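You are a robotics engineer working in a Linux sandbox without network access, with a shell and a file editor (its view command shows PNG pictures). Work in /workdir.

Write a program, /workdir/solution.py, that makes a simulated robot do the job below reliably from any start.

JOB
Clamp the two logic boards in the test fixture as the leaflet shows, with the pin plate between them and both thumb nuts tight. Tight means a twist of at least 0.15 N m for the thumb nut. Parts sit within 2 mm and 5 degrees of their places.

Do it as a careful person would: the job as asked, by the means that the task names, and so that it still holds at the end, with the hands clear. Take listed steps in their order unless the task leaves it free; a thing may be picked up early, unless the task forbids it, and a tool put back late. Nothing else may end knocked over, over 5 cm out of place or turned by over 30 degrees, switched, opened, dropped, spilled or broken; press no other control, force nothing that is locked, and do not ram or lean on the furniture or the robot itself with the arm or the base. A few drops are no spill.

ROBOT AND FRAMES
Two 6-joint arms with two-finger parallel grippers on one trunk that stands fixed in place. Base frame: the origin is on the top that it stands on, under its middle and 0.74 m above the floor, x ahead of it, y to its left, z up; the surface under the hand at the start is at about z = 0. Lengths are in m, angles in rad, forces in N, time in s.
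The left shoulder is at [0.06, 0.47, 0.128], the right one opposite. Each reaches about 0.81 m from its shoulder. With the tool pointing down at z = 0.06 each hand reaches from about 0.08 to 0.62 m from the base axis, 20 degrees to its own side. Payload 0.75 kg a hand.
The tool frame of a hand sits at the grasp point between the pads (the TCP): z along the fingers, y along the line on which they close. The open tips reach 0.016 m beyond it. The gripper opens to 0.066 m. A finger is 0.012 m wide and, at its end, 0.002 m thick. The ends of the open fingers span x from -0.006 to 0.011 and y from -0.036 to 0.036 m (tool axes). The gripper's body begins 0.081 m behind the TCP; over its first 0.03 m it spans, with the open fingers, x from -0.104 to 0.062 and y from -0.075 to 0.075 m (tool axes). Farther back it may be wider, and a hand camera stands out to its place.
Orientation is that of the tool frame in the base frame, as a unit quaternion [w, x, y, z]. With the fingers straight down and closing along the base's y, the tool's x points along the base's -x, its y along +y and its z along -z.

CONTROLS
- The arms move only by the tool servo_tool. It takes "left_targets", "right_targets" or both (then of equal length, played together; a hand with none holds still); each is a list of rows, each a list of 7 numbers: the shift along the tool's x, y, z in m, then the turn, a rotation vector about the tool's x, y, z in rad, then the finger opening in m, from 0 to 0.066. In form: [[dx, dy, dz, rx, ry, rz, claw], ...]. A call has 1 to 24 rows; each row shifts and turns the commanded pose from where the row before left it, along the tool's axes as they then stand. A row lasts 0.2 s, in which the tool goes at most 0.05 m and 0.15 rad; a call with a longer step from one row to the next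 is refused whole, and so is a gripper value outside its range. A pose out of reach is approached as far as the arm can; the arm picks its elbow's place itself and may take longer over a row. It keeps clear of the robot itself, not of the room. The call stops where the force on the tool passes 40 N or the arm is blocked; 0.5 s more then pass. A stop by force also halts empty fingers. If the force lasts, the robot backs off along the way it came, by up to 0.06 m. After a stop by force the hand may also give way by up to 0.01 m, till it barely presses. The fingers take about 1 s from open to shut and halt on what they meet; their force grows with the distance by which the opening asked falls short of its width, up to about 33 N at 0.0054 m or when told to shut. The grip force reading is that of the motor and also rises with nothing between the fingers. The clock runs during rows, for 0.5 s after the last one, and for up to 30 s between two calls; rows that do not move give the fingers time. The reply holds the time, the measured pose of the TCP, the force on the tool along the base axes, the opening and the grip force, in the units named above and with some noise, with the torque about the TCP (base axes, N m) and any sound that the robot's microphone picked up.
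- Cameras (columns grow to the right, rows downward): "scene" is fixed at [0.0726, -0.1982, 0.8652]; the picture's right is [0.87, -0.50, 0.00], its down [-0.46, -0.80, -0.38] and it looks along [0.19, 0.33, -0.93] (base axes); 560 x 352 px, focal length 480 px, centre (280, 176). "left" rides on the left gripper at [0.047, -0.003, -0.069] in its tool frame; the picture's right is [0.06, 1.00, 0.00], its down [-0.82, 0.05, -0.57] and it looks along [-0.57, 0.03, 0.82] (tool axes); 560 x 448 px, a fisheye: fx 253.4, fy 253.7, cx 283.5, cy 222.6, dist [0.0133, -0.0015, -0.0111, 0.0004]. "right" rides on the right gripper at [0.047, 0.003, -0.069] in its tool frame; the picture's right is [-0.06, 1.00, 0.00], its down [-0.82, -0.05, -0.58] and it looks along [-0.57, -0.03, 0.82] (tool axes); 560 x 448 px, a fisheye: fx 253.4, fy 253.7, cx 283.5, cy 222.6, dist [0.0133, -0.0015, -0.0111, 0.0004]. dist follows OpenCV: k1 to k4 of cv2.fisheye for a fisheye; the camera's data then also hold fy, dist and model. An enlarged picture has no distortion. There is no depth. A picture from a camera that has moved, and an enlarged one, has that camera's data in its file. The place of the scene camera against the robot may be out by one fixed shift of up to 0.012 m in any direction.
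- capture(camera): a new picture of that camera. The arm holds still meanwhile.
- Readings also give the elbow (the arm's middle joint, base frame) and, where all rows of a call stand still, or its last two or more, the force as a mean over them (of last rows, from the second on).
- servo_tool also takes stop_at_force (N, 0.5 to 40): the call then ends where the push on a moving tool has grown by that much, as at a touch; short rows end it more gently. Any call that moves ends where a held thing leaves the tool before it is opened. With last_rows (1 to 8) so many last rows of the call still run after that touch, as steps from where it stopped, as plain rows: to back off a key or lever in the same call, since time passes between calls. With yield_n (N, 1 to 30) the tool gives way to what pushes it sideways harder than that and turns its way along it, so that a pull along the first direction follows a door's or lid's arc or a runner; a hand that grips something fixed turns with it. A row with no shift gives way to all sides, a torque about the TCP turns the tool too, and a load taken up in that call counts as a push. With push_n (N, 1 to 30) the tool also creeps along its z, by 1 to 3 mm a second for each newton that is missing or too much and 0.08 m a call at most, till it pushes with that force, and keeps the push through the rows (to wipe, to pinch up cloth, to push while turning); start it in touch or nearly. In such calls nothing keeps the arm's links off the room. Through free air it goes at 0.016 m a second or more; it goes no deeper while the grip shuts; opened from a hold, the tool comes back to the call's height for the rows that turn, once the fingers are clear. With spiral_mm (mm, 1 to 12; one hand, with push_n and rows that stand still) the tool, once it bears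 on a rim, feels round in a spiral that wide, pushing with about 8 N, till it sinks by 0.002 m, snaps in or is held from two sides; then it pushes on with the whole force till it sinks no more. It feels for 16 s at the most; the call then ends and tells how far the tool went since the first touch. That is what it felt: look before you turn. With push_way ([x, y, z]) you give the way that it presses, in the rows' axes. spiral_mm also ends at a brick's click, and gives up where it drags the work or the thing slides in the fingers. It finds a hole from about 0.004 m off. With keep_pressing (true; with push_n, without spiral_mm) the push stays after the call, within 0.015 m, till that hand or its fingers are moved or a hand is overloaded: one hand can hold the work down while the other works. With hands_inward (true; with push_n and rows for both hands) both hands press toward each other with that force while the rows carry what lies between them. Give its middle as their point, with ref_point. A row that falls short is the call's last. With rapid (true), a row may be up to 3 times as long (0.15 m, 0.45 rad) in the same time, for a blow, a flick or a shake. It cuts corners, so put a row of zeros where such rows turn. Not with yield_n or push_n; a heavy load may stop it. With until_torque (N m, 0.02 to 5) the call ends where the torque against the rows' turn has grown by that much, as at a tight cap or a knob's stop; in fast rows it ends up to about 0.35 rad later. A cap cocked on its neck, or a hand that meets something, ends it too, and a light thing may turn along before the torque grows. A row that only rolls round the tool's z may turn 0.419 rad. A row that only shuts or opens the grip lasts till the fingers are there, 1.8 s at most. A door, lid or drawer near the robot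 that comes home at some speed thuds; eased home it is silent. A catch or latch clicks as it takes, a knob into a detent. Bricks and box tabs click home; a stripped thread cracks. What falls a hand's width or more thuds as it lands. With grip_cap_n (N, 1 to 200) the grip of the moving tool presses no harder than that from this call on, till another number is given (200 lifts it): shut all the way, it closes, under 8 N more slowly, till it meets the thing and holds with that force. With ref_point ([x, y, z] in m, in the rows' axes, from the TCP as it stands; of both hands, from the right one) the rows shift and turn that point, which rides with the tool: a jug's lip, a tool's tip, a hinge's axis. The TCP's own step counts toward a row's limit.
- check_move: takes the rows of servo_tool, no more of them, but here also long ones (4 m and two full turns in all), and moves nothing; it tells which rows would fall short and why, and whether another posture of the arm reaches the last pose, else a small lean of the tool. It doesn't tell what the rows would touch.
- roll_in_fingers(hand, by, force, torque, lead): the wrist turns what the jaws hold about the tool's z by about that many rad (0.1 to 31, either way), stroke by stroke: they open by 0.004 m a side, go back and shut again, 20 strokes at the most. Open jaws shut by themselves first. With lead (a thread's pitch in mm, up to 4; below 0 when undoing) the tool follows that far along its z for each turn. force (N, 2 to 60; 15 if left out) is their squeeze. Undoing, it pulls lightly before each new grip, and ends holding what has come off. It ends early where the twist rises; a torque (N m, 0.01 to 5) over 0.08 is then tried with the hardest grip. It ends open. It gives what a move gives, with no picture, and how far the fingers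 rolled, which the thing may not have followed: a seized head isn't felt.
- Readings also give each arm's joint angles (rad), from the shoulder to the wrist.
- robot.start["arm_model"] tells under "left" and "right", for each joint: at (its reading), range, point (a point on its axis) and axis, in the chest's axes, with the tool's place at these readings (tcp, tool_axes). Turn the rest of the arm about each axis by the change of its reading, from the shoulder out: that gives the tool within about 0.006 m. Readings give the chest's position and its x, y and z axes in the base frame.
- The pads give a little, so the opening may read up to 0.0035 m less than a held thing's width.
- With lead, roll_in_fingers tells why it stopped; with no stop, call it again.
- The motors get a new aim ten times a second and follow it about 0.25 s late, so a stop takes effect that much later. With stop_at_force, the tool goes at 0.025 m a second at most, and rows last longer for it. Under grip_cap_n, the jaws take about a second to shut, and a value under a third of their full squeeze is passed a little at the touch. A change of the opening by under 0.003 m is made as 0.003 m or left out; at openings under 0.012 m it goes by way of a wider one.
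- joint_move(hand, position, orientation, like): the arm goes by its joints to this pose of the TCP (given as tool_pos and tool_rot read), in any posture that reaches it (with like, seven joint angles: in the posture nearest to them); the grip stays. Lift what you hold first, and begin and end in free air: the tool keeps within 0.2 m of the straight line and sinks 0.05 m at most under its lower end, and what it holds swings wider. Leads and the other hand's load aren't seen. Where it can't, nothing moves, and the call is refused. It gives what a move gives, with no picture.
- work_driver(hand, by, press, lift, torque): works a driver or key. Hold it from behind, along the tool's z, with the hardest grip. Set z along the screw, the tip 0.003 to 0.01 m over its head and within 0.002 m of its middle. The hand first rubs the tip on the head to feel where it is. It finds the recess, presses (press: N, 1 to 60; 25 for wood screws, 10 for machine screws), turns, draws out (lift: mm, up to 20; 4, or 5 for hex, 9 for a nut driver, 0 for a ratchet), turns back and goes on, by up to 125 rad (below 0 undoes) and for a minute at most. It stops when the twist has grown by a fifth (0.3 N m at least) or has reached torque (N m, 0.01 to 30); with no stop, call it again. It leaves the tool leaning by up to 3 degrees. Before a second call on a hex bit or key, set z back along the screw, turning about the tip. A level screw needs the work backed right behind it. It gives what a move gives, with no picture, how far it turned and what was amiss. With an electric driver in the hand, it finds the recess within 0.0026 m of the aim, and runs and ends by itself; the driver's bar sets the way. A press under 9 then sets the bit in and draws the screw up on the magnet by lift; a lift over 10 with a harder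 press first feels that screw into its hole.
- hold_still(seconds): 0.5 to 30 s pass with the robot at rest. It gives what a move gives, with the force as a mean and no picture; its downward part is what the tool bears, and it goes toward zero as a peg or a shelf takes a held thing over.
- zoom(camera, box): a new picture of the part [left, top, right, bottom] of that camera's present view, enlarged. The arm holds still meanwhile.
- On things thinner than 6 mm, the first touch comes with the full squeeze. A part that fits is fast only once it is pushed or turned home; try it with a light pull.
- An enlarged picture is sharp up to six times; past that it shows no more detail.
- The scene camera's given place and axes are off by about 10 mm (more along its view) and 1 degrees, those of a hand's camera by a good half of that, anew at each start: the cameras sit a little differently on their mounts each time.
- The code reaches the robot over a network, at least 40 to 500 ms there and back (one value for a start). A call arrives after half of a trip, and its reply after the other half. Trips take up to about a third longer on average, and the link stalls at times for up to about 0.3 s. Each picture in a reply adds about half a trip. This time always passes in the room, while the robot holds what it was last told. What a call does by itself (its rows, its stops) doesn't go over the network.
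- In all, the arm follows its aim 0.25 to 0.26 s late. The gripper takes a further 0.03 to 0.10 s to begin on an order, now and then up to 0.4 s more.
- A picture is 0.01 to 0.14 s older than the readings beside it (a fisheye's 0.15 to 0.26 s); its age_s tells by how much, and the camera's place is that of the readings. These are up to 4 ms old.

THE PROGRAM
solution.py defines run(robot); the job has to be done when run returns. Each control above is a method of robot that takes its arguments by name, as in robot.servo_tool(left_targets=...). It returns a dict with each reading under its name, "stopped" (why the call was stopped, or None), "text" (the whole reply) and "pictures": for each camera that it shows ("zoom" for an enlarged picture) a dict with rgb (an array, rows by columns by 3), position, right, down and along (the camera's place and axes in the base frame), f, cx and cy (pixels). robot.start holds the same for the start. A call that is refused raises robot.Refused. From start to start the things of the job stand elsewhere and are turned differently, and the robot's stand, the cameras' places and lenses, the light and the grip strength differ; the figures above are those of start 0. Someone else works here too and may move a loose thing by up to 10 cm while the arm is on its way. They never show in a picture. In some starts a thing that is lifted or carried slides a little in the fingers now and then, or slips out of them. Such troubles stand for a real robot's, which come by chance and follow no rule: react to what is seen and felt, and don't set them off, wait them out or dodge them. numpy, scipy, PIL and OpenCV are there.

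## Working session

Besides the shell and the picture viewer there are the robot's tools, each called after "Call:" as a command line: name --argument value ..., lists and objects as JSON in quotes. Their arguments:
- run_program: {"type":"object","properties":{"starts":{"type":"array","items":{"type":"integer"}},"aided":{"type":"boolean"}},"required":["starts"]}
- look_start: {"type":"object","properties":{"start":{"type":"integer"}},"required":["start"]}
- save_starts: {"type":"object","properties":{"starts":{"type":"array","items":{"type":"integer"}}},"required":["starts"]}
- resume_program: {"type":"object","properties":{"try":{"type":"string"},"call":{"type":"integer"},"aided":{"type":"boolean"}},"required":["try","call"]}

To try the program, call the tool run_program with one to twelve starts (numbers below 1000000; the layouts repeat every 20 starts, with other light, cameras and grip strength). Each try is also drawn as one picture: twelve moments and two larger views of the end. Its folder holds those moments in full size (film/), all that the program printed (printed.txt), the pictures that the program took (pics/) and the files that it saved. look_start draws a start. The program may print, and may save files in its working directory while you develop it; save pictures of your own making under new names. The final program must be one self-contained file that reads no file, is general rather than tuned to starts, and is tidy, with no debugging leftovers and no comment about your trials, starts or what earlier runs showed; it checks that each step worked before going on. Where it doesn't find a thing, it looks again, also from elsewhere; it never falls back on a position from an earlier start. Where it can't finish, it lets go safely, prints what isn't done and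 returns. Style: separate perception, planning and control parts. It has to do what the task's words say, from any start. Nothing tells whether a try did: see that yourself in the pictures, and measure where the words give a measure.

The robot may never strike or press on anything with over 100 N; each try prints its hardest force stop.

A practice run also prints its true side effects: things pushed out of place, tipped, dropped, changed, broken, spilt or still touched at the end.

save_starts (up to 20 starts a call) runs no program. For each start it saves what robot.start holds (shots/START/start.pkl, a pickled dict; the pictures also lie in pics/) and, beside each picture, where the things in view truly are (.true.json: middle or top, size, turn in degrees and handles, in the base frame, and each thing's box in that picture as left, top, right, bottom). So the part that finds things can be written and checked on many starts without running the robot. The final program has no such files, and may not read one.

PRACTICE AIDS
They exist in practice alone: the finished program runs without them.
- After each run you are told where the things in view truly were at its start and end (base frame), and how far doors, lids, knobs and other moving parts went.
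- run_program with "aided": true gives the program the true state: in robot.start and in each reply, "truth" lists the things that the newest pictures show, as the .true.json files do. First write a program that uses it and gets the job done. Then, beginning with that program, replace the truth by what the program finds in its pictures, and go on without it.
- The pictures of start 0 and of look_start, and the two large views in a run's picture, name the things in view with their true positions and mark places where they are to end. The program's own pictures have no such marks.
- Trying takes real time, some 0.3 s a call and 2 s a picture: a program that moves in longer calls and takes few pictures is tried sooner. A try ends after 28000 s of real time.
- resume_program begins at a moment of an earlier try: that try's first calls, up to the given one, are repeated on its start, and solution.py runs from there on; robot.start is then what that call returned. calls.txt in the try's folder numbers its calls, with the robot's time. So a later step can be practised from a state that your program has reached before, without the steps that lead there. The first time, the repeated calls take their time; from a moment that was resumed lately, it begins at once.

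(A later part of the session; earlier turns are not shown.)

```bash
cd /workdir && cat src/35_bench.py src/40_job.py && dev/build.sh dev/debug.py dev/place.py && wc -l solution.py
```

```text
# ======================================================================================
# The bench: looking for things and keeping track of them
# ======================================================================================

BENCH = ((0.0, 0.58), (-0.44, 0.44))
# Places of the left hand, each with the angle by which it looks back toward the trunk.
VANTAGES = ((0.26, 0.10, 0.29, 0), (0.22, 0.16, 0.22, 25), (0.32, 0.22, 0.20, 15), (0.27, 0.0, 0.19, 15),
            (0.33, 0.12, 0.27, 0))
WORK_DEPTH = 0.14       # ahead of the fixture; beyond it, a drawing on the leaflet could pass for a part
PARKING = (0.34, 0.33, 0.25, 0)
FIXTURE_CORNERS = np.array([(x * 64 * MM, y * 38 * MM, DECK) for x, y in product((-1, 1), repeat=2)])
FINGER_SPACE = np.array(list(product((-20, 20), (-48, 48), (-20, 20)))) * MM
WANTED = {GREEN: 1, PLATE: 1, BLUE: 1, BAR: 1, NUT: 2}


class Bench:
    """What is known of the things. One hand at a time works over them; the other is parked."""

    def __init__(self, hands):
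        self.hands = hands
        self.active = None
        self.loose = []         # things that lie about, in the map of the hand that saw them last
        self.placed = []        # things that are in place, in the fixture's frame
        self.pads = {}          # where each flat part was first taken from, in the fixture's frame

    def use(self, hand):
        if self.active not in (None, hand):
            self.active.travel(self.active.own_side(*PARKING))
        self.active = hand

    def lying(self, part):
        return [thing for thing in self.loose if thing.part is part]

    def lacking(self, part):
        return WANTED[part] - sum(thing.part is part for thing in self.loose + self.placed)

    def note_pad(self, thing):
        """Remembers the pad that a flat part leaves behind."""
        if thing.part.turns:
            self.pads.setdefault(thing.part, inverse(self.active.fixture) @ thing.frame)

    def obstacles(self):
        return self.loose + [Thing(pad_for(part), self.active.fixture @ frame) for part, frame in self.pads.items()]

    def vantages(self, hand):
        """Takes a hand from one overview to the next."""
        self.use(hand)
        for place in VANTAGES:
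            hand.opening = FULL_OPENING
            hand.travel(hand.own_side(*place))
            yield hand.look()

    def survey(self, hand):
        """Finds where the hand's camera sits, the fixture and the loose parts."""
        for view in self.vantages(hand):
            fingers = find_tool(hand.look(transform(hand.tool, FINGER_SPACE)), hand.mount, hand.width)
            if fingers.holds():
                hand.mount = fingers.frame
                if self._find_fixture(hand, view):
                    self._note_parts(hand, view)
                    if self._study_fixture(hand):
                        return
        raise Trouble(f'the {hand.side} hand does not see the fixture')

    def search(self, part):
        """Looks round until at least one loose part of this kind is known."""
        for hand in sorted(self.hands, key=lambda hand: hand is not self.active):
            if not self.lying(part):
                for view in self.vantages(hand):
                    self._note_parts(hand, view)
                    if self.lying(part):
                        break
        if not self.lying(part):
            raise Trouble(f'the {part.name} is nowhere to be seen')

    def search_fixture(self, hand):
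        """Finds the fixture anew, and passes on to the other hand how it has moved."""
        before = hand.fixture
        if not any(self._find_fixture(hand, view) for view in self.vantages(hand)):
            raise Trouble('the fixture is nowhere to be seen')
        if apart(before, hand.fixture) > 12 * MM:
            for other in self.hands:
                if other is not hand:
                    other.fixture = other.fixture @ inverse(before) @ hand.fixture

    def _find_fixture(self, hand, view):
        """Finds the fixture in an overview, by its block or by the flat part that lies on top."""
        top = topmost(self.placed) or BLOCK
        height = hand.ground + top.seat
        for patch in spot(view, inverse(hand.camera) @ flat(z=height), top, BENCH)[:6]:
            close = hand.look(transform(raised(patch, hand.ground), 1.2 * FIXTURE_CORNERS))
            guess = inverse(hand.camera) @ raised(patch, height)
            if top is BLOCK:
                fit = acquire_fixture(close, guess)
            else:
                fit = find_part(close, top, guess)
                if fit is None:
                    continue
                frame = facing(top, hand.camera @ fit.frame, hand.fixture) @ flat(z=-top.seat)
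                fit = track_fixture(close, hand.lettering, inverse(hand.camera) @ frame, self.placed, 1 * DEG)
            if fit.holds(30):
                hand.level_by(fit.frame)
                return True
        return False

    def _study_fixture(self, hand):
        """Measures the bare fixture from where the hand will work, and learns its lettering."""
        over = hand.fixture @ flat(z=TRAVEL_HEIGHT - TIP_REACH + 4 * MM)
        grip, _, _ = min(ways_to_place(hand, GREEN, [flat()]), key=lambda way: strain(hand, [over @ way[0]]) + way[2])
        hand.travel(over @ grip)
        view = hand.look(transform(hand.fixture, FIXTURE_CORNERS))
        guess = inverse(hand.camera) @ hand.fixture
        for patch in spot(view, guess, BLOCK, ((-0.06, 0.06), (-0.05, 0.05))):
            fit = acquire_fixture(view, guess @ patch)
            if fit.holds():
                hand.level_by(fit.frame)
                hand.lettering = Lettering(view, fit.frame)
                return True
        return False

    def _note_parts(self, hand, view):
        height = hand.ground + 6 * MM
        for part in filter(self.lacking, WANTED):
            patches = spot(view, inverse(hand.camera) @ flat(z=height), part, BENCH)[:7]
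            for guess in [raised(patch, height) for patch in patches] + self._propped(hand, view, part):
                if self.lacking(part) and not self._is_known(hand, part, guess):
                    frame = self.identify(hand, part, guess)
                    if frame is not None and not self._is_known(hand, part, frame):
                        self.loose.append(Thing(part, frame))

    def _propped(self, hand, view, part):
        """The rough poses in which a flat part that has left its pad seems to lean on the fixture."""
        if part not in self.pads:
            return []
        plane = raised(hand.fixture, 12 * MM)
        patches = spot(view, inverse(hand.camera) @ plane, part, ((-0.16, 0.16), (-0.13, 0.13)), on_edge=True)
        return [frame for frame in (propped_at(plane @ patch, hand.fixture) for patch in patches) if frame is not None]

    def _is_known(self, hand, part, frame):
        known = [thing.frame for thing in self.lying(part)]
        known += [hand.fixture @ thing.frame for thing in self.placed if thing.part is part]
        return any(apart(frame, other) < 22 * MM for other in known)

    def identify(self, hand, part, guess):
        """The pose of a part that lies at about this place, or None."""
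        view = hand.look(transform(guess, hull(part, 16 * MM)))
        fit = find_part(view, part, inverse(hand.camera) @ levelled(guess))
        if fit is not None:
            frame = facing(part, hand.camera @ fit.frame, guess)
            if frame[0, 3] > hand.fixture[0, 3] + WORK_DEPTH:
                share, height, tilt = 0.85, 12 * MM, 10 * DEG
            else:
                share, height, tilt = 0.65, (80 if apart(frame, hand.fixture) < 100 * MM else 32) * MM, 60 * DEG
            if fit.share > share and -25 * MM < frame[2, 3] - hand.ground < height and tilt_of(frame) < tilt:
                return frame
        return next(iter(self._propped(hand, view, part)), None)

    @staticmethod
    def follow(hand, part, frame):
        """Measures a part whose pose is nearly known."""
        fit = fit_part(hand.look(transform(frame, hull(part, 8 * MM))), part, [inverse(hand.camera) @ frame])
        if not fit.holds():
            raise Trouble(f'lost sight of the {part.name}')
        return hand.camera @ fit.frame

    def sight(self, hand, part, frame):
        """Measures a part that is on or over the fixture, and the fixture from the same place."""
        seen = inverse(hand.camera) @ self.follow(hand, part, frame)
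        view = hand.look(transform(hand.fixture, FIXTURE_CORNERS))
        view.hide(transform(seen, hull(part, 0.5 * MM)))
        fit = track_fixture(view, hand.lettering, inverse(hand.camera) @ hand.fixture, self.placed, hand.lean_doubt)
        just_measured = np.linalg.norm(gap(hand.levelled_at, hand.reading)[:3]) < 40 * MM
        if fit.holds(25):
            hand.level_by(fit.frame)
        elif fit.in_view > 40 or not just_measured:
            raise FixtureLost('lost sight of the fixture')
        return hand.camera @ seen
# ======================================================================================
# The job
# ======================================================================================

ATTEMPTS = 12
TOUCH = 3.0             # N
PITCH = 1.0 * MM
THREAD_START = STUD_TOP - 3.3 * MM
RUN_DOWN_TWIST = 0.10   # N m; a nut that resists this much has met the bar
TIGHT_TWIST = 0.15      # N m
AIMED_TWIST = 0.23      # N m


class Job:
    def __init__(self, robot):
        self.hands = [Hand(robot, side) for side in ('right', 'left')]
        self.bench = Bench(self.hands)
        self.tried = []         # the plans that were begun for the present step
        self.shoves = []        # the ways in which its part was moved to make room
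        self.home = None        # where the part of this step last lay level
        self.held = None        # its pose in the tool's frame while it is carried
        self.to_do = [GREEN, PLATE, BLUE, BAR, NUT, NUT]

    def run(self):
        try:
            for hand in self.hands:
                hand.jump(hand.own_side(*PARKING))
            for hand in self.hands:
                self.bench.survey(hand)
            while self.to_do:
                self.persist(self.to_do[0])
                self.to_do.pop(0)
        except Trouble as trouble:
            print(f'Gave up: {trouble}. Not done:', ', '.join(part.name for part in self.to_do))
        else:
            print('Done: the boards are clamped and both thumb nuts are tight.')
        self.clear_hands()

    def persist(self, part):
        """Does one step of the leaflet, starting it afresh whenever something goes wrong."""
        self.tried, self.shoves, self.home, fixture_lost = [], [], None, False
        for _ in range(ATTEMPTS):
            try:
                self.let_go()
                if fixture_lost:
                    self.bench.search_fixture(self.bench.active)
                    fixture_lost = False
                return self.mount_part(part) if part.turns else self.mount_nut()
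            except Trouble as trouble:
                print(f'{part.name}: {trouble}')
                fixture_lost |= isinstance(trouble, FixtureLost)
        raise Trouble(f'the {part.name} would not go on')

    def clear_hands(self):
        for step in (self.let_go, lambda: self.bench.use(None)):
            try:
                step()
            except Trouble as trouble:
                print(f'While clearing the hands: {trouble}')

    def let_go(self):
        """Puts down what is carried, frees the fingers and lifts the hand clear."""
        hand = self.bench.active
        if hand is None:
            return
        if self.held is not None and self.grips(hand, self.tried[-1].thing.part):
            self.put_down(self.tried[-1])
        self.held = None
        if hand.opening == 0 and hand.width > 2 * MM:
            hand.set_opening(min(hand.width + 10 * MM, FULL_OPENING))
        hand.rise()

    # ----------------------------------------------------------------------------------
    # Taking and placing
    # ----------------------------------------------------------------------------------

    @staticmethod
    def grips(hand, part):
        return hand.opening == 0 and 0.8 * part.size[1] < hand.width < part.size[1] + 2 * MM

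    def close_on(self, hand, part):
        hand.set_opening(0)
        if not self.grips(hand, part):
            raise Trouble('the fingers did not close on it')

    @staticmethod
    def reach(hand, tool, sideways, upward):
        hand.settle(tool, sideways, upward)
        if hand.blocked:
            raise Trouble('something is in the way')

    def approach(self, part, places):
        """Brings a hand over a loose part, and gives a plan that suits how the part lies now."""
        for leeway in np.array([5, 10, 20, 20, 20, 20, 20]) * MM:
            self.bench.search(part)
            plan = choose_plan(self.hands, self.bench.lying(part), places, self.bench.obstacles(), self.tried)
            hand, thing, expected = plan.hand, plan.thing, plan.thing.frame
            self.bench.use(hand)
            hand.opening = FULL_OPENING
            hand.travel(plan.lookout())
            thing.frame = self.bench.identify(hand, part, expected)
            if thing.frame is None:
                self.bench.loose.remove(thing)
            elif apart(thing.frame, expected) < leeway and np.linalg.norm(gap(expected, thing.frame)[3:]) < 15 * DEG:
                self.tried.append(plan)
                return plan
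        raise Trouble('it does not stay where it was seen')

    def take(self, plan):
        """Grips a loose part, lifts it a little and measures how it lies in the fingers."""
        hand, thing, part = plan.hand, plan.thing, plan.thing.part
        self.bench.loose.remove(thing)
        if is_propped(thing, hand.fixture):
            self.make_room(plan)
            raise Trouble('it was leaning on the fixture')
        hand.opening = clear_opening(part)
        base, middle = gripped_as(part, thing.frame), middle_of(part, thing.frame)
        highest = STUD_TOP if room_at([middle], hand.fixture, []) < 18 * MM else DECK
        hover = max(middle[2] + part.size[2] / 2 + 8 * MM, hand.ground + highest + 4 * MM)
        self.reach(hand, base @ flat(z=hover - base[2, 3] - part.grip_height) @ plan.grip, 2 * MM, 3 * MM)
        thing.frame = self.bench.follow(hand, part, thing.frame)
        self.bench.note_pad(thing)
        if self.home is None or (tilt_of(thing.frame) < 6 * DEG and thing.frame[2, 3] < hand.ground + 14 * MM):
            self.home = levelled(thing.frame)
        if not self.straddle(plan):
            self.make_room(plan)
            raise Trouble('there was no room for the fingers')
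        self.close_on(hand, part)
        self.held = inverse(hand.tool) @ thing.frame
        self.held[1, 3] -= middle_of(part, self.held)[1]
        hand.lift(15 * MM)
        self.held = inverse(hand.tool) @ self.bench.follow(hand, part, hand.tool @ self.held)
        if tilt_of(plan.grip @ self.held) > 8 * DEG or (plan.grip @ self.held)[2, 3] < -8 * MM:
            raise Trouble('it sits badly in the fingers')

    @staticmethod
    def straddle(plan):
        """Lowers the fingers beside a part, closer to it if they meet something. Tells whether they got there."""
        hand, part = plan.hand, plan.thing.part
        base = gripped_as(part, plan.thing.frame)
        tool = base @ plan.grip
        beside = tool @ flat(z=min(part.grip_height - 2 * MM, 0))
        if hand.lower(beside @ flat(z=-3 * MM)):
            hand.settle(beside, (1.2 if part.turns else 0.7) * MM, 1.2 * MM)
            if not hand.blocked and hand.lower(tool):
                return True
        hand.set_opening(part.size[1] + 3 * MM)
        hand.lower(tool)
        return transform(inverse(base) @ hand.tool, (0, 0, TIP_REACH))[2] < 0.6 * part.size[2]

    def make_room(self, plan):
        """Shoves a part away from what keeps the fingers from it."""
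        hand, shove = plan.hand, choose_shove(plan, self.bench.obstacles(), self.shoves)
        self.shoves.append(shove)
        hand.rise()
        hand.set_opening(shove.opening)
        hand.travel(raised(shove.tool, DECK + 4 * MM))
        hand.lower(raised(shove.tool, -6 * MM))
        hand.wipe(shove.length * shove.way, TOUCH)
        hand.lift(25 * MM)

    def put_down(self, plan):
        """Sets the carried part down where it last lay level, or else where it was taken."""
        hand, thing, part = plan.hand, plan.thing, plan.thing.part
        place = facing(part, self.home, thing.frame)
        if np.isinf(strain(hand, [release_pose(plan, self.held, raised(place, rise)) for rise in (0, TRAVEL_HEIGHT)])):
            place = levelled(thing.frame)
        tool = release_pose(plan, self.held, place)
        overhang = place[2, 3] - transform(tool @ self.held, hull(part))[:, 2].min()
        hand.travel(tool @ flat(z=-overhang - 7 * MM))
        hand.lower(tool)
        self.bench.loose.append(Thing(part, place))

    def thread_on(self, plan, lowest):
        """Brings the carried part over its pins or studs and down them, to about this height."""
        hand, part = plan.hand, plan.thing.part

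        def tool_at(height, aside=0.0):
            return hand.fixture @ flat(y=aside, z=height) @ plan.goal @ inverse(self.held)

        # From straight above, the bar would hide the fixture.
        hand.travel(tool_at(part.guide_top + (16 if part.turns else 30) * MM, 20 * MM * (part is BAR)))
        for _ in range(30):
            if not self.grips(hand, part):
                raise Trouble('it slipped out of the fingers')
            frame = self.bench.sight(hand, part, hand.tool @ self.held)
            self.held = inverse(hand.tool) @ frame
            relative = plan.from_goal(frame)
            height, off = relative[2, 3], misplacement(part, relative)
            floor = max(lowest, part.ledge + 1.5 * MM + TIP_REACH - (tool_at(0)[2, 3] - hand.ground))
            if height < floor + 1.2 * MM and off < 1.5 * MM:
                self.held = None
                return frame
            if hand.pressing > TOUCH and height < part.guide_top + 3 * MM:
                hand.lift(2.5 * MM)
                hand.settle(tool_at(height + 2.5 * MM), 0.5 * MM, 1.5 * MM, free=height > part.guide_top - 1 * MM)
            elif height > part.guide_top + 8 * MM or (height > part.guide_top and off > 0.9 * MM):
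                self.reach(hand, tool_at(part.guide_top + 3.5 * MM), 0.6 * MM, 1.5 * MM)
            else:
                step = height - 5 * MM if height < part.guide_top - 1 * MM else part.guide_top - 3.5 * MM
                hand.move(tool_at(max(step, floor - 0.5 * MM)), stride=3 * MM, free=False)
        raise Trouble('it does not go down its guides')

    @staticmethod
    def draw_back(hand, part):
        hand.set_opening(clear_opening(part))
        hand.lift(25 * MM)

    def mount_part(self, part):
        plan = self.approach(part, [flat()])
        hand, seat = plan.hand, raised(plan.goal, part.seat)
        if is_seated(part, plan.from_goal(plan.thing.frame)):
            self.bench.loose.remove(plan.thing)
        else:
            self.take(plan)
            self.thread_on(plan, part.seat + 0.5 * MM)
            self.draw_back(hand, part)
            hand.set_opening(FULL_OPENING)
        frame = self.bench.sight(hand, part, hand.fixture @ seat)
        if not is_seated(part, plan.from_goal(frame)):
            self.bench.loose.append(Thing(part, frame))
            raise Trouble('it is not on its seat')
        self.bench.placed.append(Thing(part, seat))

    # ----------------------------------------------------------------------------------
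    # The thumb nuts
    # ----------------------------------------------------------------------------------

    def mount_nut(self):
        """Starts a nut on a free stud, or goes on with one that is started, and screws it tight."""
        studs = [flat(x=side * STUD_X * MM) for side in (-1, 1)]
        free = [stud for stud in studs if not any(apart(stud, thing.frame) < 10 * MM for thing in self.bench.placed)]
        plan = self.approach(NUT, free)
        hand, nut = plan.hand, plan.thing
        if is_threaded(NUT, plan.from_goal(nut.frame)):
            nut.frame = self.bench.sight(hand, NUT, nut.frame)
            self.regrip(hand, nut)
        else:
            self.take(plan)
            nut.frame = self.thread_on(plan, THREAD_START)
            self.bench.loose.append(nut)
        self.tighten(hand, nut, self.run_down(hand, nut))
        self.bench.loose.remove(nut)
        self.bench.placed.append(Thing(NUT, raised(plan.goal, NUT.seat)))
        self.draw_back(hand, NUT)

    def regrip(self, hand, nut):
        """Opens, turns the wrist back and grips the nut again on the wrist's axis."""
        hand.set_opening(clear_opening(NUT) + 2 * MM)
        hand.roll(-STROKE - hand.wrist)
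        nut.frame = self.bench.follow(hand, NUT, levelled(nut.frame))
        self.reach(hand, flat(*nut.frame[:3, 3], yaw_of(hand.tool)) @ grip_pose(NUT, 0), 0.9 * MM, 1.3 * MM)
        self.close_on(hand, NUT)

    def run_down(self, hand, nut):
        """Turns the nut until it meets the bar. Gives the twist that it takes while it runs free."""
        def clearance():
            return nut.frame[2, 3] - hand.ground - NUT.seat

        drags = []
        for _ in range(14):
            step, resists = 0.26 if clearance() < 3 * MM else 1.3, False
            while hand.wrist < STROKE - 0.1 and not resists:
                hand.roll(min(step, STROKE - hand.wrist), PITCH)
                resists = hand.twists_over(RUN_DOWN_TWIST)
                drags.append(min(hand.twist, 0.05))
            self.regrip(hand, nut)
            if resists and clearance() < 2 * MM:
                return np.median(drags)
        raise Trouble('it does not run down the stud')

    def tighten(self, hand, nut, drag):
        """Turns on in small steps, with a fresh grip whenever the fingers begin to slip."""
        peaks = []
        for _ in range(5):
            start, width, peak = hand.tool, hand.width, 0.0
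            for _ in range(14):
                hand.roll(0.05)
                peak = max(peak, hand.twist - drag)
                if peak > AIMED_TWIST or apart(start, hand.tool) > 1.5 * MM or hand.width < width - 1.5 * MM:
                    break
            peaks.append(peak)
            if sum(peak > AIMED_TWIST for peak in peaks) == 2:
                break
            self.regrip(hand, nut)
        if sorted(peaks)[-2] < TIGHT_TWIST + 0.02:
            raise Trouble('it does not come tight')


def run(robot):
    Job(robot).run()
1865 solution.py
```

Call:
run_program --starts '[10,2,8,18]'

```text
start 10: the program ran to its end; ended at 1515 s after 1037 calls; force stops 0; side effects: none; picture: runs/049_start10/film.png
truly, at the start (base frame, m): green logic board middle [0.135, 0.125, 0.016], turned -104.0 degrees; pin plate middle [0.122, -0.17, 0.017], turned -69.0 degrees; blue logic board middle [0.222, -0.175, 0.016], turned -12.0 degrees; pressure bar middle [0.22, 0.145, 0.018], turned -81.0 degrees; thumb nut middle [0.25, 0.01, 0.014], turned 90.0 degrees; thumb nut middle [0.246, -0.078, 0.014], turned -125.0 degrees; test fixture leaflet middle [0.438, -0.018, 0.133], turned -86.0 degrees; grey job board middle [0.18, -0.025, 0.007], turned -90.0 degrees; test fixture middle [0.155, -0.025, 0.035], turned -90.0 degrees; pencil middle [0.503, -0.419, 0.089], turned -29.0 degrees; marker pen middle [0.533, -0.418, 0.072], turned 17.0 degrees; pen middle [0.555, -0.421, 0.075], turned -152.0 degrees; pen pot middle [0.531, -0.434, 0.049], turned -90.0 degrees; pen middle [0.53, -0.462, 0.075], turned 91.0 degrees; pencil middle [0.558, -0.45, 0.089], turned 150.0 degrees
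truly, at the end (base frame, m): pin plate middle [0.154, -0.024, 0.041], turned -90.0 degrees; blue logic board middle [0.154, -0.024, 0.045], turned -90.0 degrees; pressure bar middle [0.154, -0.024, 0.051], turned -90.0 degrees; thumb nut middle [0.154, 0.028, 0.063], turned -71.0 degrees; thumb nut middle [0.154, -0.076, 0.063], turned -131.0 degrees; pen middle [0.555, -0.421, 0.075], turned -152.0 degrees; tissue box middle [0.5, 0.505, 0.085], turned -82.0 degrees; pen pot middle [0.531, -0.434, 0.049], turned -90.0 degrees; duct tape middle [0.5, -0.56, 0.024], turned -90.0 degrees; test fixture leaflet middle [0.438, -0.018, 0.133], turned -86.0 degrees; grey job board middle [0.18, -0.024, 0.007], turned -90.0 degrees; test fixture middle [0.154, -0.024, 0.035], turned -90.0 degrees
green logic board: INJECTED at -45 24 0
green logic board: there was no room for the fingers
green logic board: it was leaning on the fixture
pin plate: INJECTED at 83 0 90
pin plate: there was no room for the fingers
blue logic board: INJECTED at 45 24 0
blue logic board: there was no room for the fingers
blue logic board: it was leaning on the fixture
pressure bar: INJECTED at -20 -42 5
pressure bar: it was leaning on the fixture
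pressure bar: it was leaning on the fixture
thumb nut: INJECTED at 40 55 0
thumb nut: INJECTED at 80 0 0
Done: the boards are clamped and both thumb nuts are tight.

start 2: the program ran to its end; ended at 826 s after 566 calls; force stops 0; side effects: none; picture: runs/049_start2/film.png
truly, at the start (base frame, m): green logic board middle [0.135, 0.125, 0.016], turned -104.0 degrees; pin plate middle [0.122, -0.17, 0.017], turned -69.0 degrees; blue logic board middle [0.222, -0.175, 0.016], turned -12.0 degrees; pressure bar middle [0.22, 0.145, 0.018], turned -81.0 degrees; thumb nut middle [0.256, -0.006, 0.014], turned 159.0 degrees; thumb nut middle [0.25, -0.06, 0.014], turned 90.0 degrees; test fixture leaflet middle [0.44, -0.031, 0.133], turned -92.0 degrees; grey job board middle [0.18, -0.025, 0.007], turned -90.0 degrees; test fixture middle [0.155, -0.025, 0.035], turned -90.0 degrees; pencil middle [0.503, -0.419, 0.089], turned -29.0 degrees; marker pen middle [0.533, -0.418, 0.072], turned 17.0 degrees; pen middle [0.506, -0.45, 0.075], turned 29.0 degrees; pen middle [0.555, -0.421, 0.075], turned -152.0 degrees; pen pot middle [0.531, -0.435, 0.049], turned -90.0 degrees; pencil middle [0.558, -0.45, 0.089], turned 150.0 degrees; pen middle [0.529, -0.463, 0.075], turned 91.0 degrees
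truly, at the end (base frame, m): pin plate middle [0.155, -0.025, 0.041], turned -90.0 degrees; blue logic board middle [0.108, -0.047, 0.019], turned -90.0 degrees; pressure bar middle [0.22, 0.145, 0.018], turned -81.0 degrees; thumb nut middle [0.256, -0.006, 0.014], turned 159.0 degrees; thumb nut middle [0.25, -0.06, 0.014], turned 90.0 degrees; pencil middle [0.503, -0.419, 0.089], turned -29.0 degrees; pen middle [0.506, -0.45, 0.075], turned 29.0 degrees; marker pen middle [0.533, -0.418, 0.072], turned 17.0 degrees; pen middle [0.529, -0.463, 0.075], turned 91.0 degrees; pen middle [0.555, -0.421, 0.075], turned -152.0 degrees; pencil middle [0.558, -0.45, 0.089], turned 150.0 degrees; tissue box middle [0.5, 0.505, 0.085], turned -82.0 degrees; pen pot middle [0.531, -0.435, 0.049], turned -90.0 degrees; test fixture leaflet middle [0.44, -0.031, 0.133], turned -92.0 degrees; duct tape middle [0.5, -0.56, 0.024], turned -90.0 degrees; grey job board middle [0.18, -0.025, 0.007], turned -90.0 degrees
green logic board: INJECTED at -80 -25 70
green logic board: the right arm stopped in row 7 (right hand): the held thing left the tool; the commanded pose is now the measured one
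pin plate: INJECTED at 45 24 0
blue logic board: INJECTED at 20 -42 5
blue logic board: the blue logic board is nowhere to be seen
blue logic board: the blue logic board is nowhere to be seen
blue logic board: the blue logic board is nowhere to be seen
blue logic board: the blue logic board is nowhere to be seen
blue logic board: the blue logic board is nowhere to be seen
blue logic board: the blue logic board is nowhere to be seen
blue logic board: the blue logic board is nowhere to be seen
blue logic board: the blue logic board is nowhere to be seen
blue logic board: the blue logic board is nowhere to be seen
blue logic board: the blue logic board is nowhere to be seen
blue logic board: the blue logic board is nowhere to be seen
Gave up: the blue logic board would not go on. Not done: blue logic board, pressure bar, thumb nut, thumb nut

start 8: the program ran to its end; ended at 1337 s after 1131 calls; force stops 0; side effects: none; picture: runs/049_start8/film.png
truly, at the start (base frame, m): green logic board middle [0.135, 0.175, 0.016], turned -104.0 degrees; pin plate middle [0.122, -0.12, 0.017], turned -69.0 degrees; blue logic board middle [0.222, -0.125, 0.016], turned -12.0 degrees; pressure bar middle [0.22, 0.195, 0.018], turned -81.0 degrees; thumb nut middle [0.243, 0.035, 0.014], turned 22.0 degrees; thumb nut middle [0.25, -0.01, 0.014], turned 90.0 degrees; test fixture leaflet middle [0.457, 0.004, 0.133], turned -96.0 degrees; grey job board middle [0.18, 0.025, 0.007], turned -90.0 degrees; test fixture middle [0.155, 0.025, 0.035], turned -90.0 degrees; pencil middle [0.503, -0.369, 0.089], turned -29.0 degrees; marker pen middle [0.533, -0.368, 0.072], turned 17.0 degrees; pen pot middle [0.531, -0.384, 0.049], turned -90.0 degrees
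truly, at the end (base frame, m): pin plate middle [0.154, 0.024, 0.041], turned -90.0 degrees; blue logic board middle [0.154, 0.025, 0.045], turned -90.0 degrees; pressure bar middle [0.155, 0.024, 0.052], turned -90.0 degrees; thumb nut middle [0.157, 0.1, 0.019], turned -3.0 degrees; thumb nut middle [0.154, -0.027, 0.063], turned -105.0 degrees; pencil middle [0.503, -0.369, 0.089], turned -29.0 degrees; pen middle [0.506, -0.4, 0.075], turned 29.0 degrees; marker pen middle [0.533, -0.368, 0.072], turned 17.0 degrees; pen middle [0.53, -0.412, 0.075], turned 91.0 degrees; pen middle [0.555, -0.371, 0.075], turned -152.0 degrees; pencil middle [0.558, -0.4, 0.089], turned 150.0 degrees; pen pot middle [0.531, -0.384, 0.049], turned -90.0 degrees; duct tape middle [0.5, -0.51, 0.024], turned -90.0 degrees; tissue box middle [0.5, 0.555, 0.085], turned -82.0 degrees; test fixture leaflet middle [0.457, 0.004, 0.133], turned -96.0 degrees; grey job board middle [0.18, 0.025, 0.007], turned -90.0 degrees
green logic board: INJECTED at -62 -22 20
pin plate: INJECTED at 20 -42 5
pin plate: it was leaning on the fixture
blue logic board: INJECTED at 83 0 90
blue logic board: there was no room for the fingers
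pressure bar: INJECTED at -45 -50 0
thumb nut: INJECTED at -80 0 0
thumb nut: INJECTED at -20 0 0
thumb nut: the thumb nut is nowhere to be seen
thumb nut: the thumb nut is nowhere to be seen
thumb nut: the thumb nut is nowhere to be seen
thumb nut: the thumb nut is nowhere to be seen
thumb nut: the thumb nut is nowhere to be seen
thumb nut: the thumb nut is nowhere to be seen
thumb nut: the thumb nut is nowhere to be seen
thumb nut: the thumb nut is nowhere to be seen
thumb nut: the thumb nut is nowhere to be seen
thumb nut: the thumb nut is nowhere to be seen
thumb nut: the thumb nut is nowhere to be seen
Gave up: the thumb nut would not go on. Not done: thumb nut

start 18: the program ran to its end; ended at 1658 s after 1033 calls; force stops 0; side effects: none; picture: runs/049_start18/film.png
truly, at the start (base frame, m): green logic board middle [0.135, 0.175, 0.016], turned -104.0 degrees; pin plate middle [0.122, -0.12, 0.017], turned -69.0 degrees; blue logic board middle [0.222, -0.125, 0.016], turned -12.0 degrees; pressure bar middle [0.22, 0.195, 0.018], turned -81.0 degrees; thumb nut middle [0.262, 0.053, 0.014], turned 110.0 degrees; thumb nut middle [0.25, -0.01, 0.014], turned 90.0 degrees; test fixture leaflet middle [0.441, 0.043, 0.133], turned -96.0 degrees; test fixture middle [0.155, 0.025, 0.035], turned -90.0 degrees; grey job board middle [0.18, 0.025, 0.007], turned -90.0 degrees; pen middle [0.506, -0.4, 0.075], turned 29.0 degrees
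truly, at the end (base frame, m): pin plate middle [0.155, 0.026, 0.041], turned -91.0 degrees; blue logic board middle [0.155, 0.026, 0.045], turned -91.0 degrees; pressure bar middle [0.155, 0.026, 0.052], turned 89.0 degrees; thumb nut middle [0.156, 0.078, 0.063], turned -51.0 degrees; thumb nut middle [0.163, -0.071, 0.014], turned -156.0 degrees; pencil middle [0.503, -0.369, 0.089], turned -29.0 degrees; pen middle [0.506, -0.4, 0.075], turned 29.0 degrees; marker pen middle [0.533, -0.368, 0.072], turned 17.0 degrees; pen middle [0.529, -0.413, 0.075], turned 91.0 degrees; pen middle [0.555, -0.371, 0.075], turned -152.0 degrees; pencil middle [0.558, -0.4, 0.089], turned 150.0 degrees; pen pot middle [0.531, -0.385, 0.049], turned -90.0 degrees; tissue box middle [0.5, 0.555, 0.085], turned -82.0 degrees; duct tape middle [0.5, -0.51, 0.024], turned -90.0 degrees; test fixture leaflet middle [0.441, 0.043, 0.133], turned -96.0 degrees; grey job board middle [0.18, 0.025, 0.007], turned -90.0 degrees
green logic board: INJECTED at -83 0 90
green logic board: there was no room for the fingers
pin plate: INJECTED at 45 -50 0
pin plate: it was leaning on the fixture
blue logic board: INJECTED at 80 -25 70
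blue logic board: there was no room for the fingers
pressure bar: INJECTED at -83 0 90
pressure bar: there was no room for the fingers
thumb nut: INJECTED at 20 0 0
thumb nut: lost sight of the thumb nut
thumb nut: lost sight of the thumb nut
thumb nut: something is in the way
thumb nut: something is in the way
thumb nut: lost sight of the thumb nut
thumb nut: something is in the way
thumb nut: it sits badly in the fingers
thumb nut: there was no room for the fingers
thumb nut: it sits badly in the fingers
thumb nut: there was no room for the fingers
thumb nut: lost sight of the thumb nut
thumb nut: something is in the way
Gave up: the thumb nut would not go on. Not done: thumb nut
```

View /workdir/runs/049_start2/film.png

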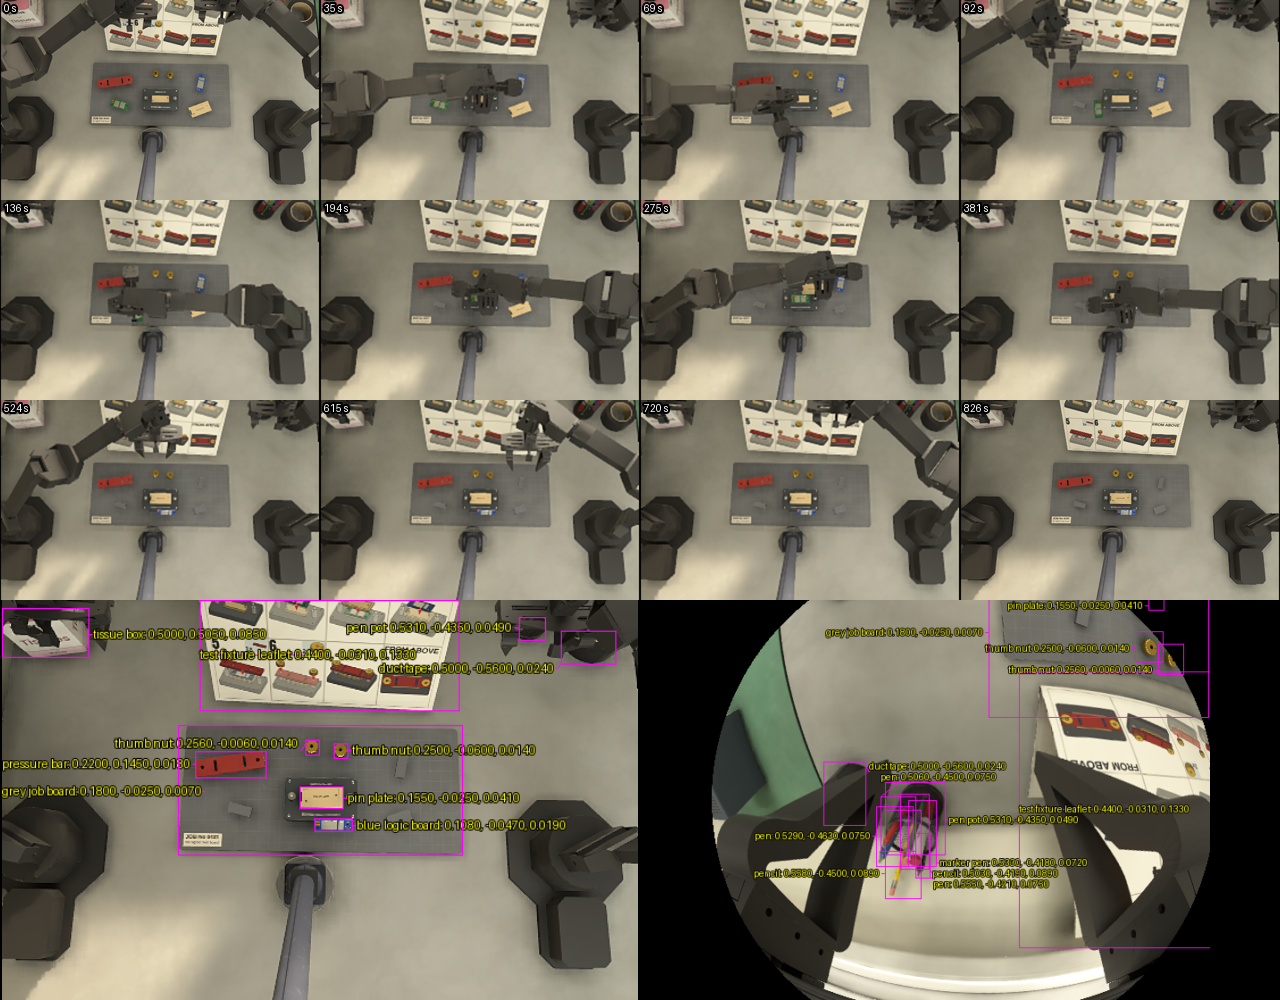

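```bash
cd /workdir && cat dev/tr.sh dev/around.py; for r in 10 2 8 18; do echo == $r; dev/tr.sh 049_start$r | grep -E "TEXT|REFUSED" | cut -c1-260 | head -8; done; ls runs/049_start2 | head -20
```

```text
#!/bin/bash
sed -e 's/fit_part//; s/track_fixture/TF/; s/thread_on/T/; s/ logic board//; s/pressure //; s/thumb //;s/  */ /g; s/\[ /[/g' /workdir/runs/$1/trace.txt
import sys,glob,cv2,numpy as np,os
def tiles(run,lo,hi,n=6):
    fs=sorted(f for f in glob.glob(f'runs/{run}/pics/*.png') if lo<=int(os.path.basename(f).split('_')[0])<=hi)[-n:]
    out=[]
    for f in fs:
        im=cv2.imread(f); k=310/max(im.shape[:2]); im=cv2.resize(im,None,fx=k,fy=k,interpolation=cv2.INTER_AREA)
        o=np.zeros((310,310,3),np.uint8); o[:im.shape[0],:im.shape[1]]=im
        cv2.putText(o,run[9:]+' '+os.path.basename(f)[:-4],(3,14),0,.5,(0,255,255)); out.append(o)
    return np.hstack(out+[np.zeros((310,310,3),np.uint8)]*(n-len(out)))
a=sys.argv[1:]
cv2.imwrite('pics/a.png',np.vstack([tiles(a[i],int(a[i+1]),int(a[i+2])) for i in range(0,len(a),3)]))
== 10
[102] TEXT ["stopped in row 22 (left hand): the force on the tool changed by as much as was asked; the commanded pose now lies on the row's line, as far along as the tool got"]
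[468] TEXT ["stopped in row 3 (left hand): the force on the tool changed by as much as was asked; the commanded pose now lies on the row's line, as far along as the tool got"]
[495] TEXT ["stopped in row 21 (right hand): the force on the tool changed by as much as was asked; the commanded pose now lies on the row's line, as far along as the tool got"]
== 2
[89] TEXT ['stopped in row 7 (right hand): the held thing left the tool; the commanded pose is now the measured one']
== 8
[166] TEXT ["stopped in row 22 (left hand): the force on the tool changed by as much as was asked; the commanded pose now lies on the row's line, as far along as the tool got"]
== 18
calls.txt
film
film.png
log.pkl
pics
printed.txt
solution.py
trace.txt
```

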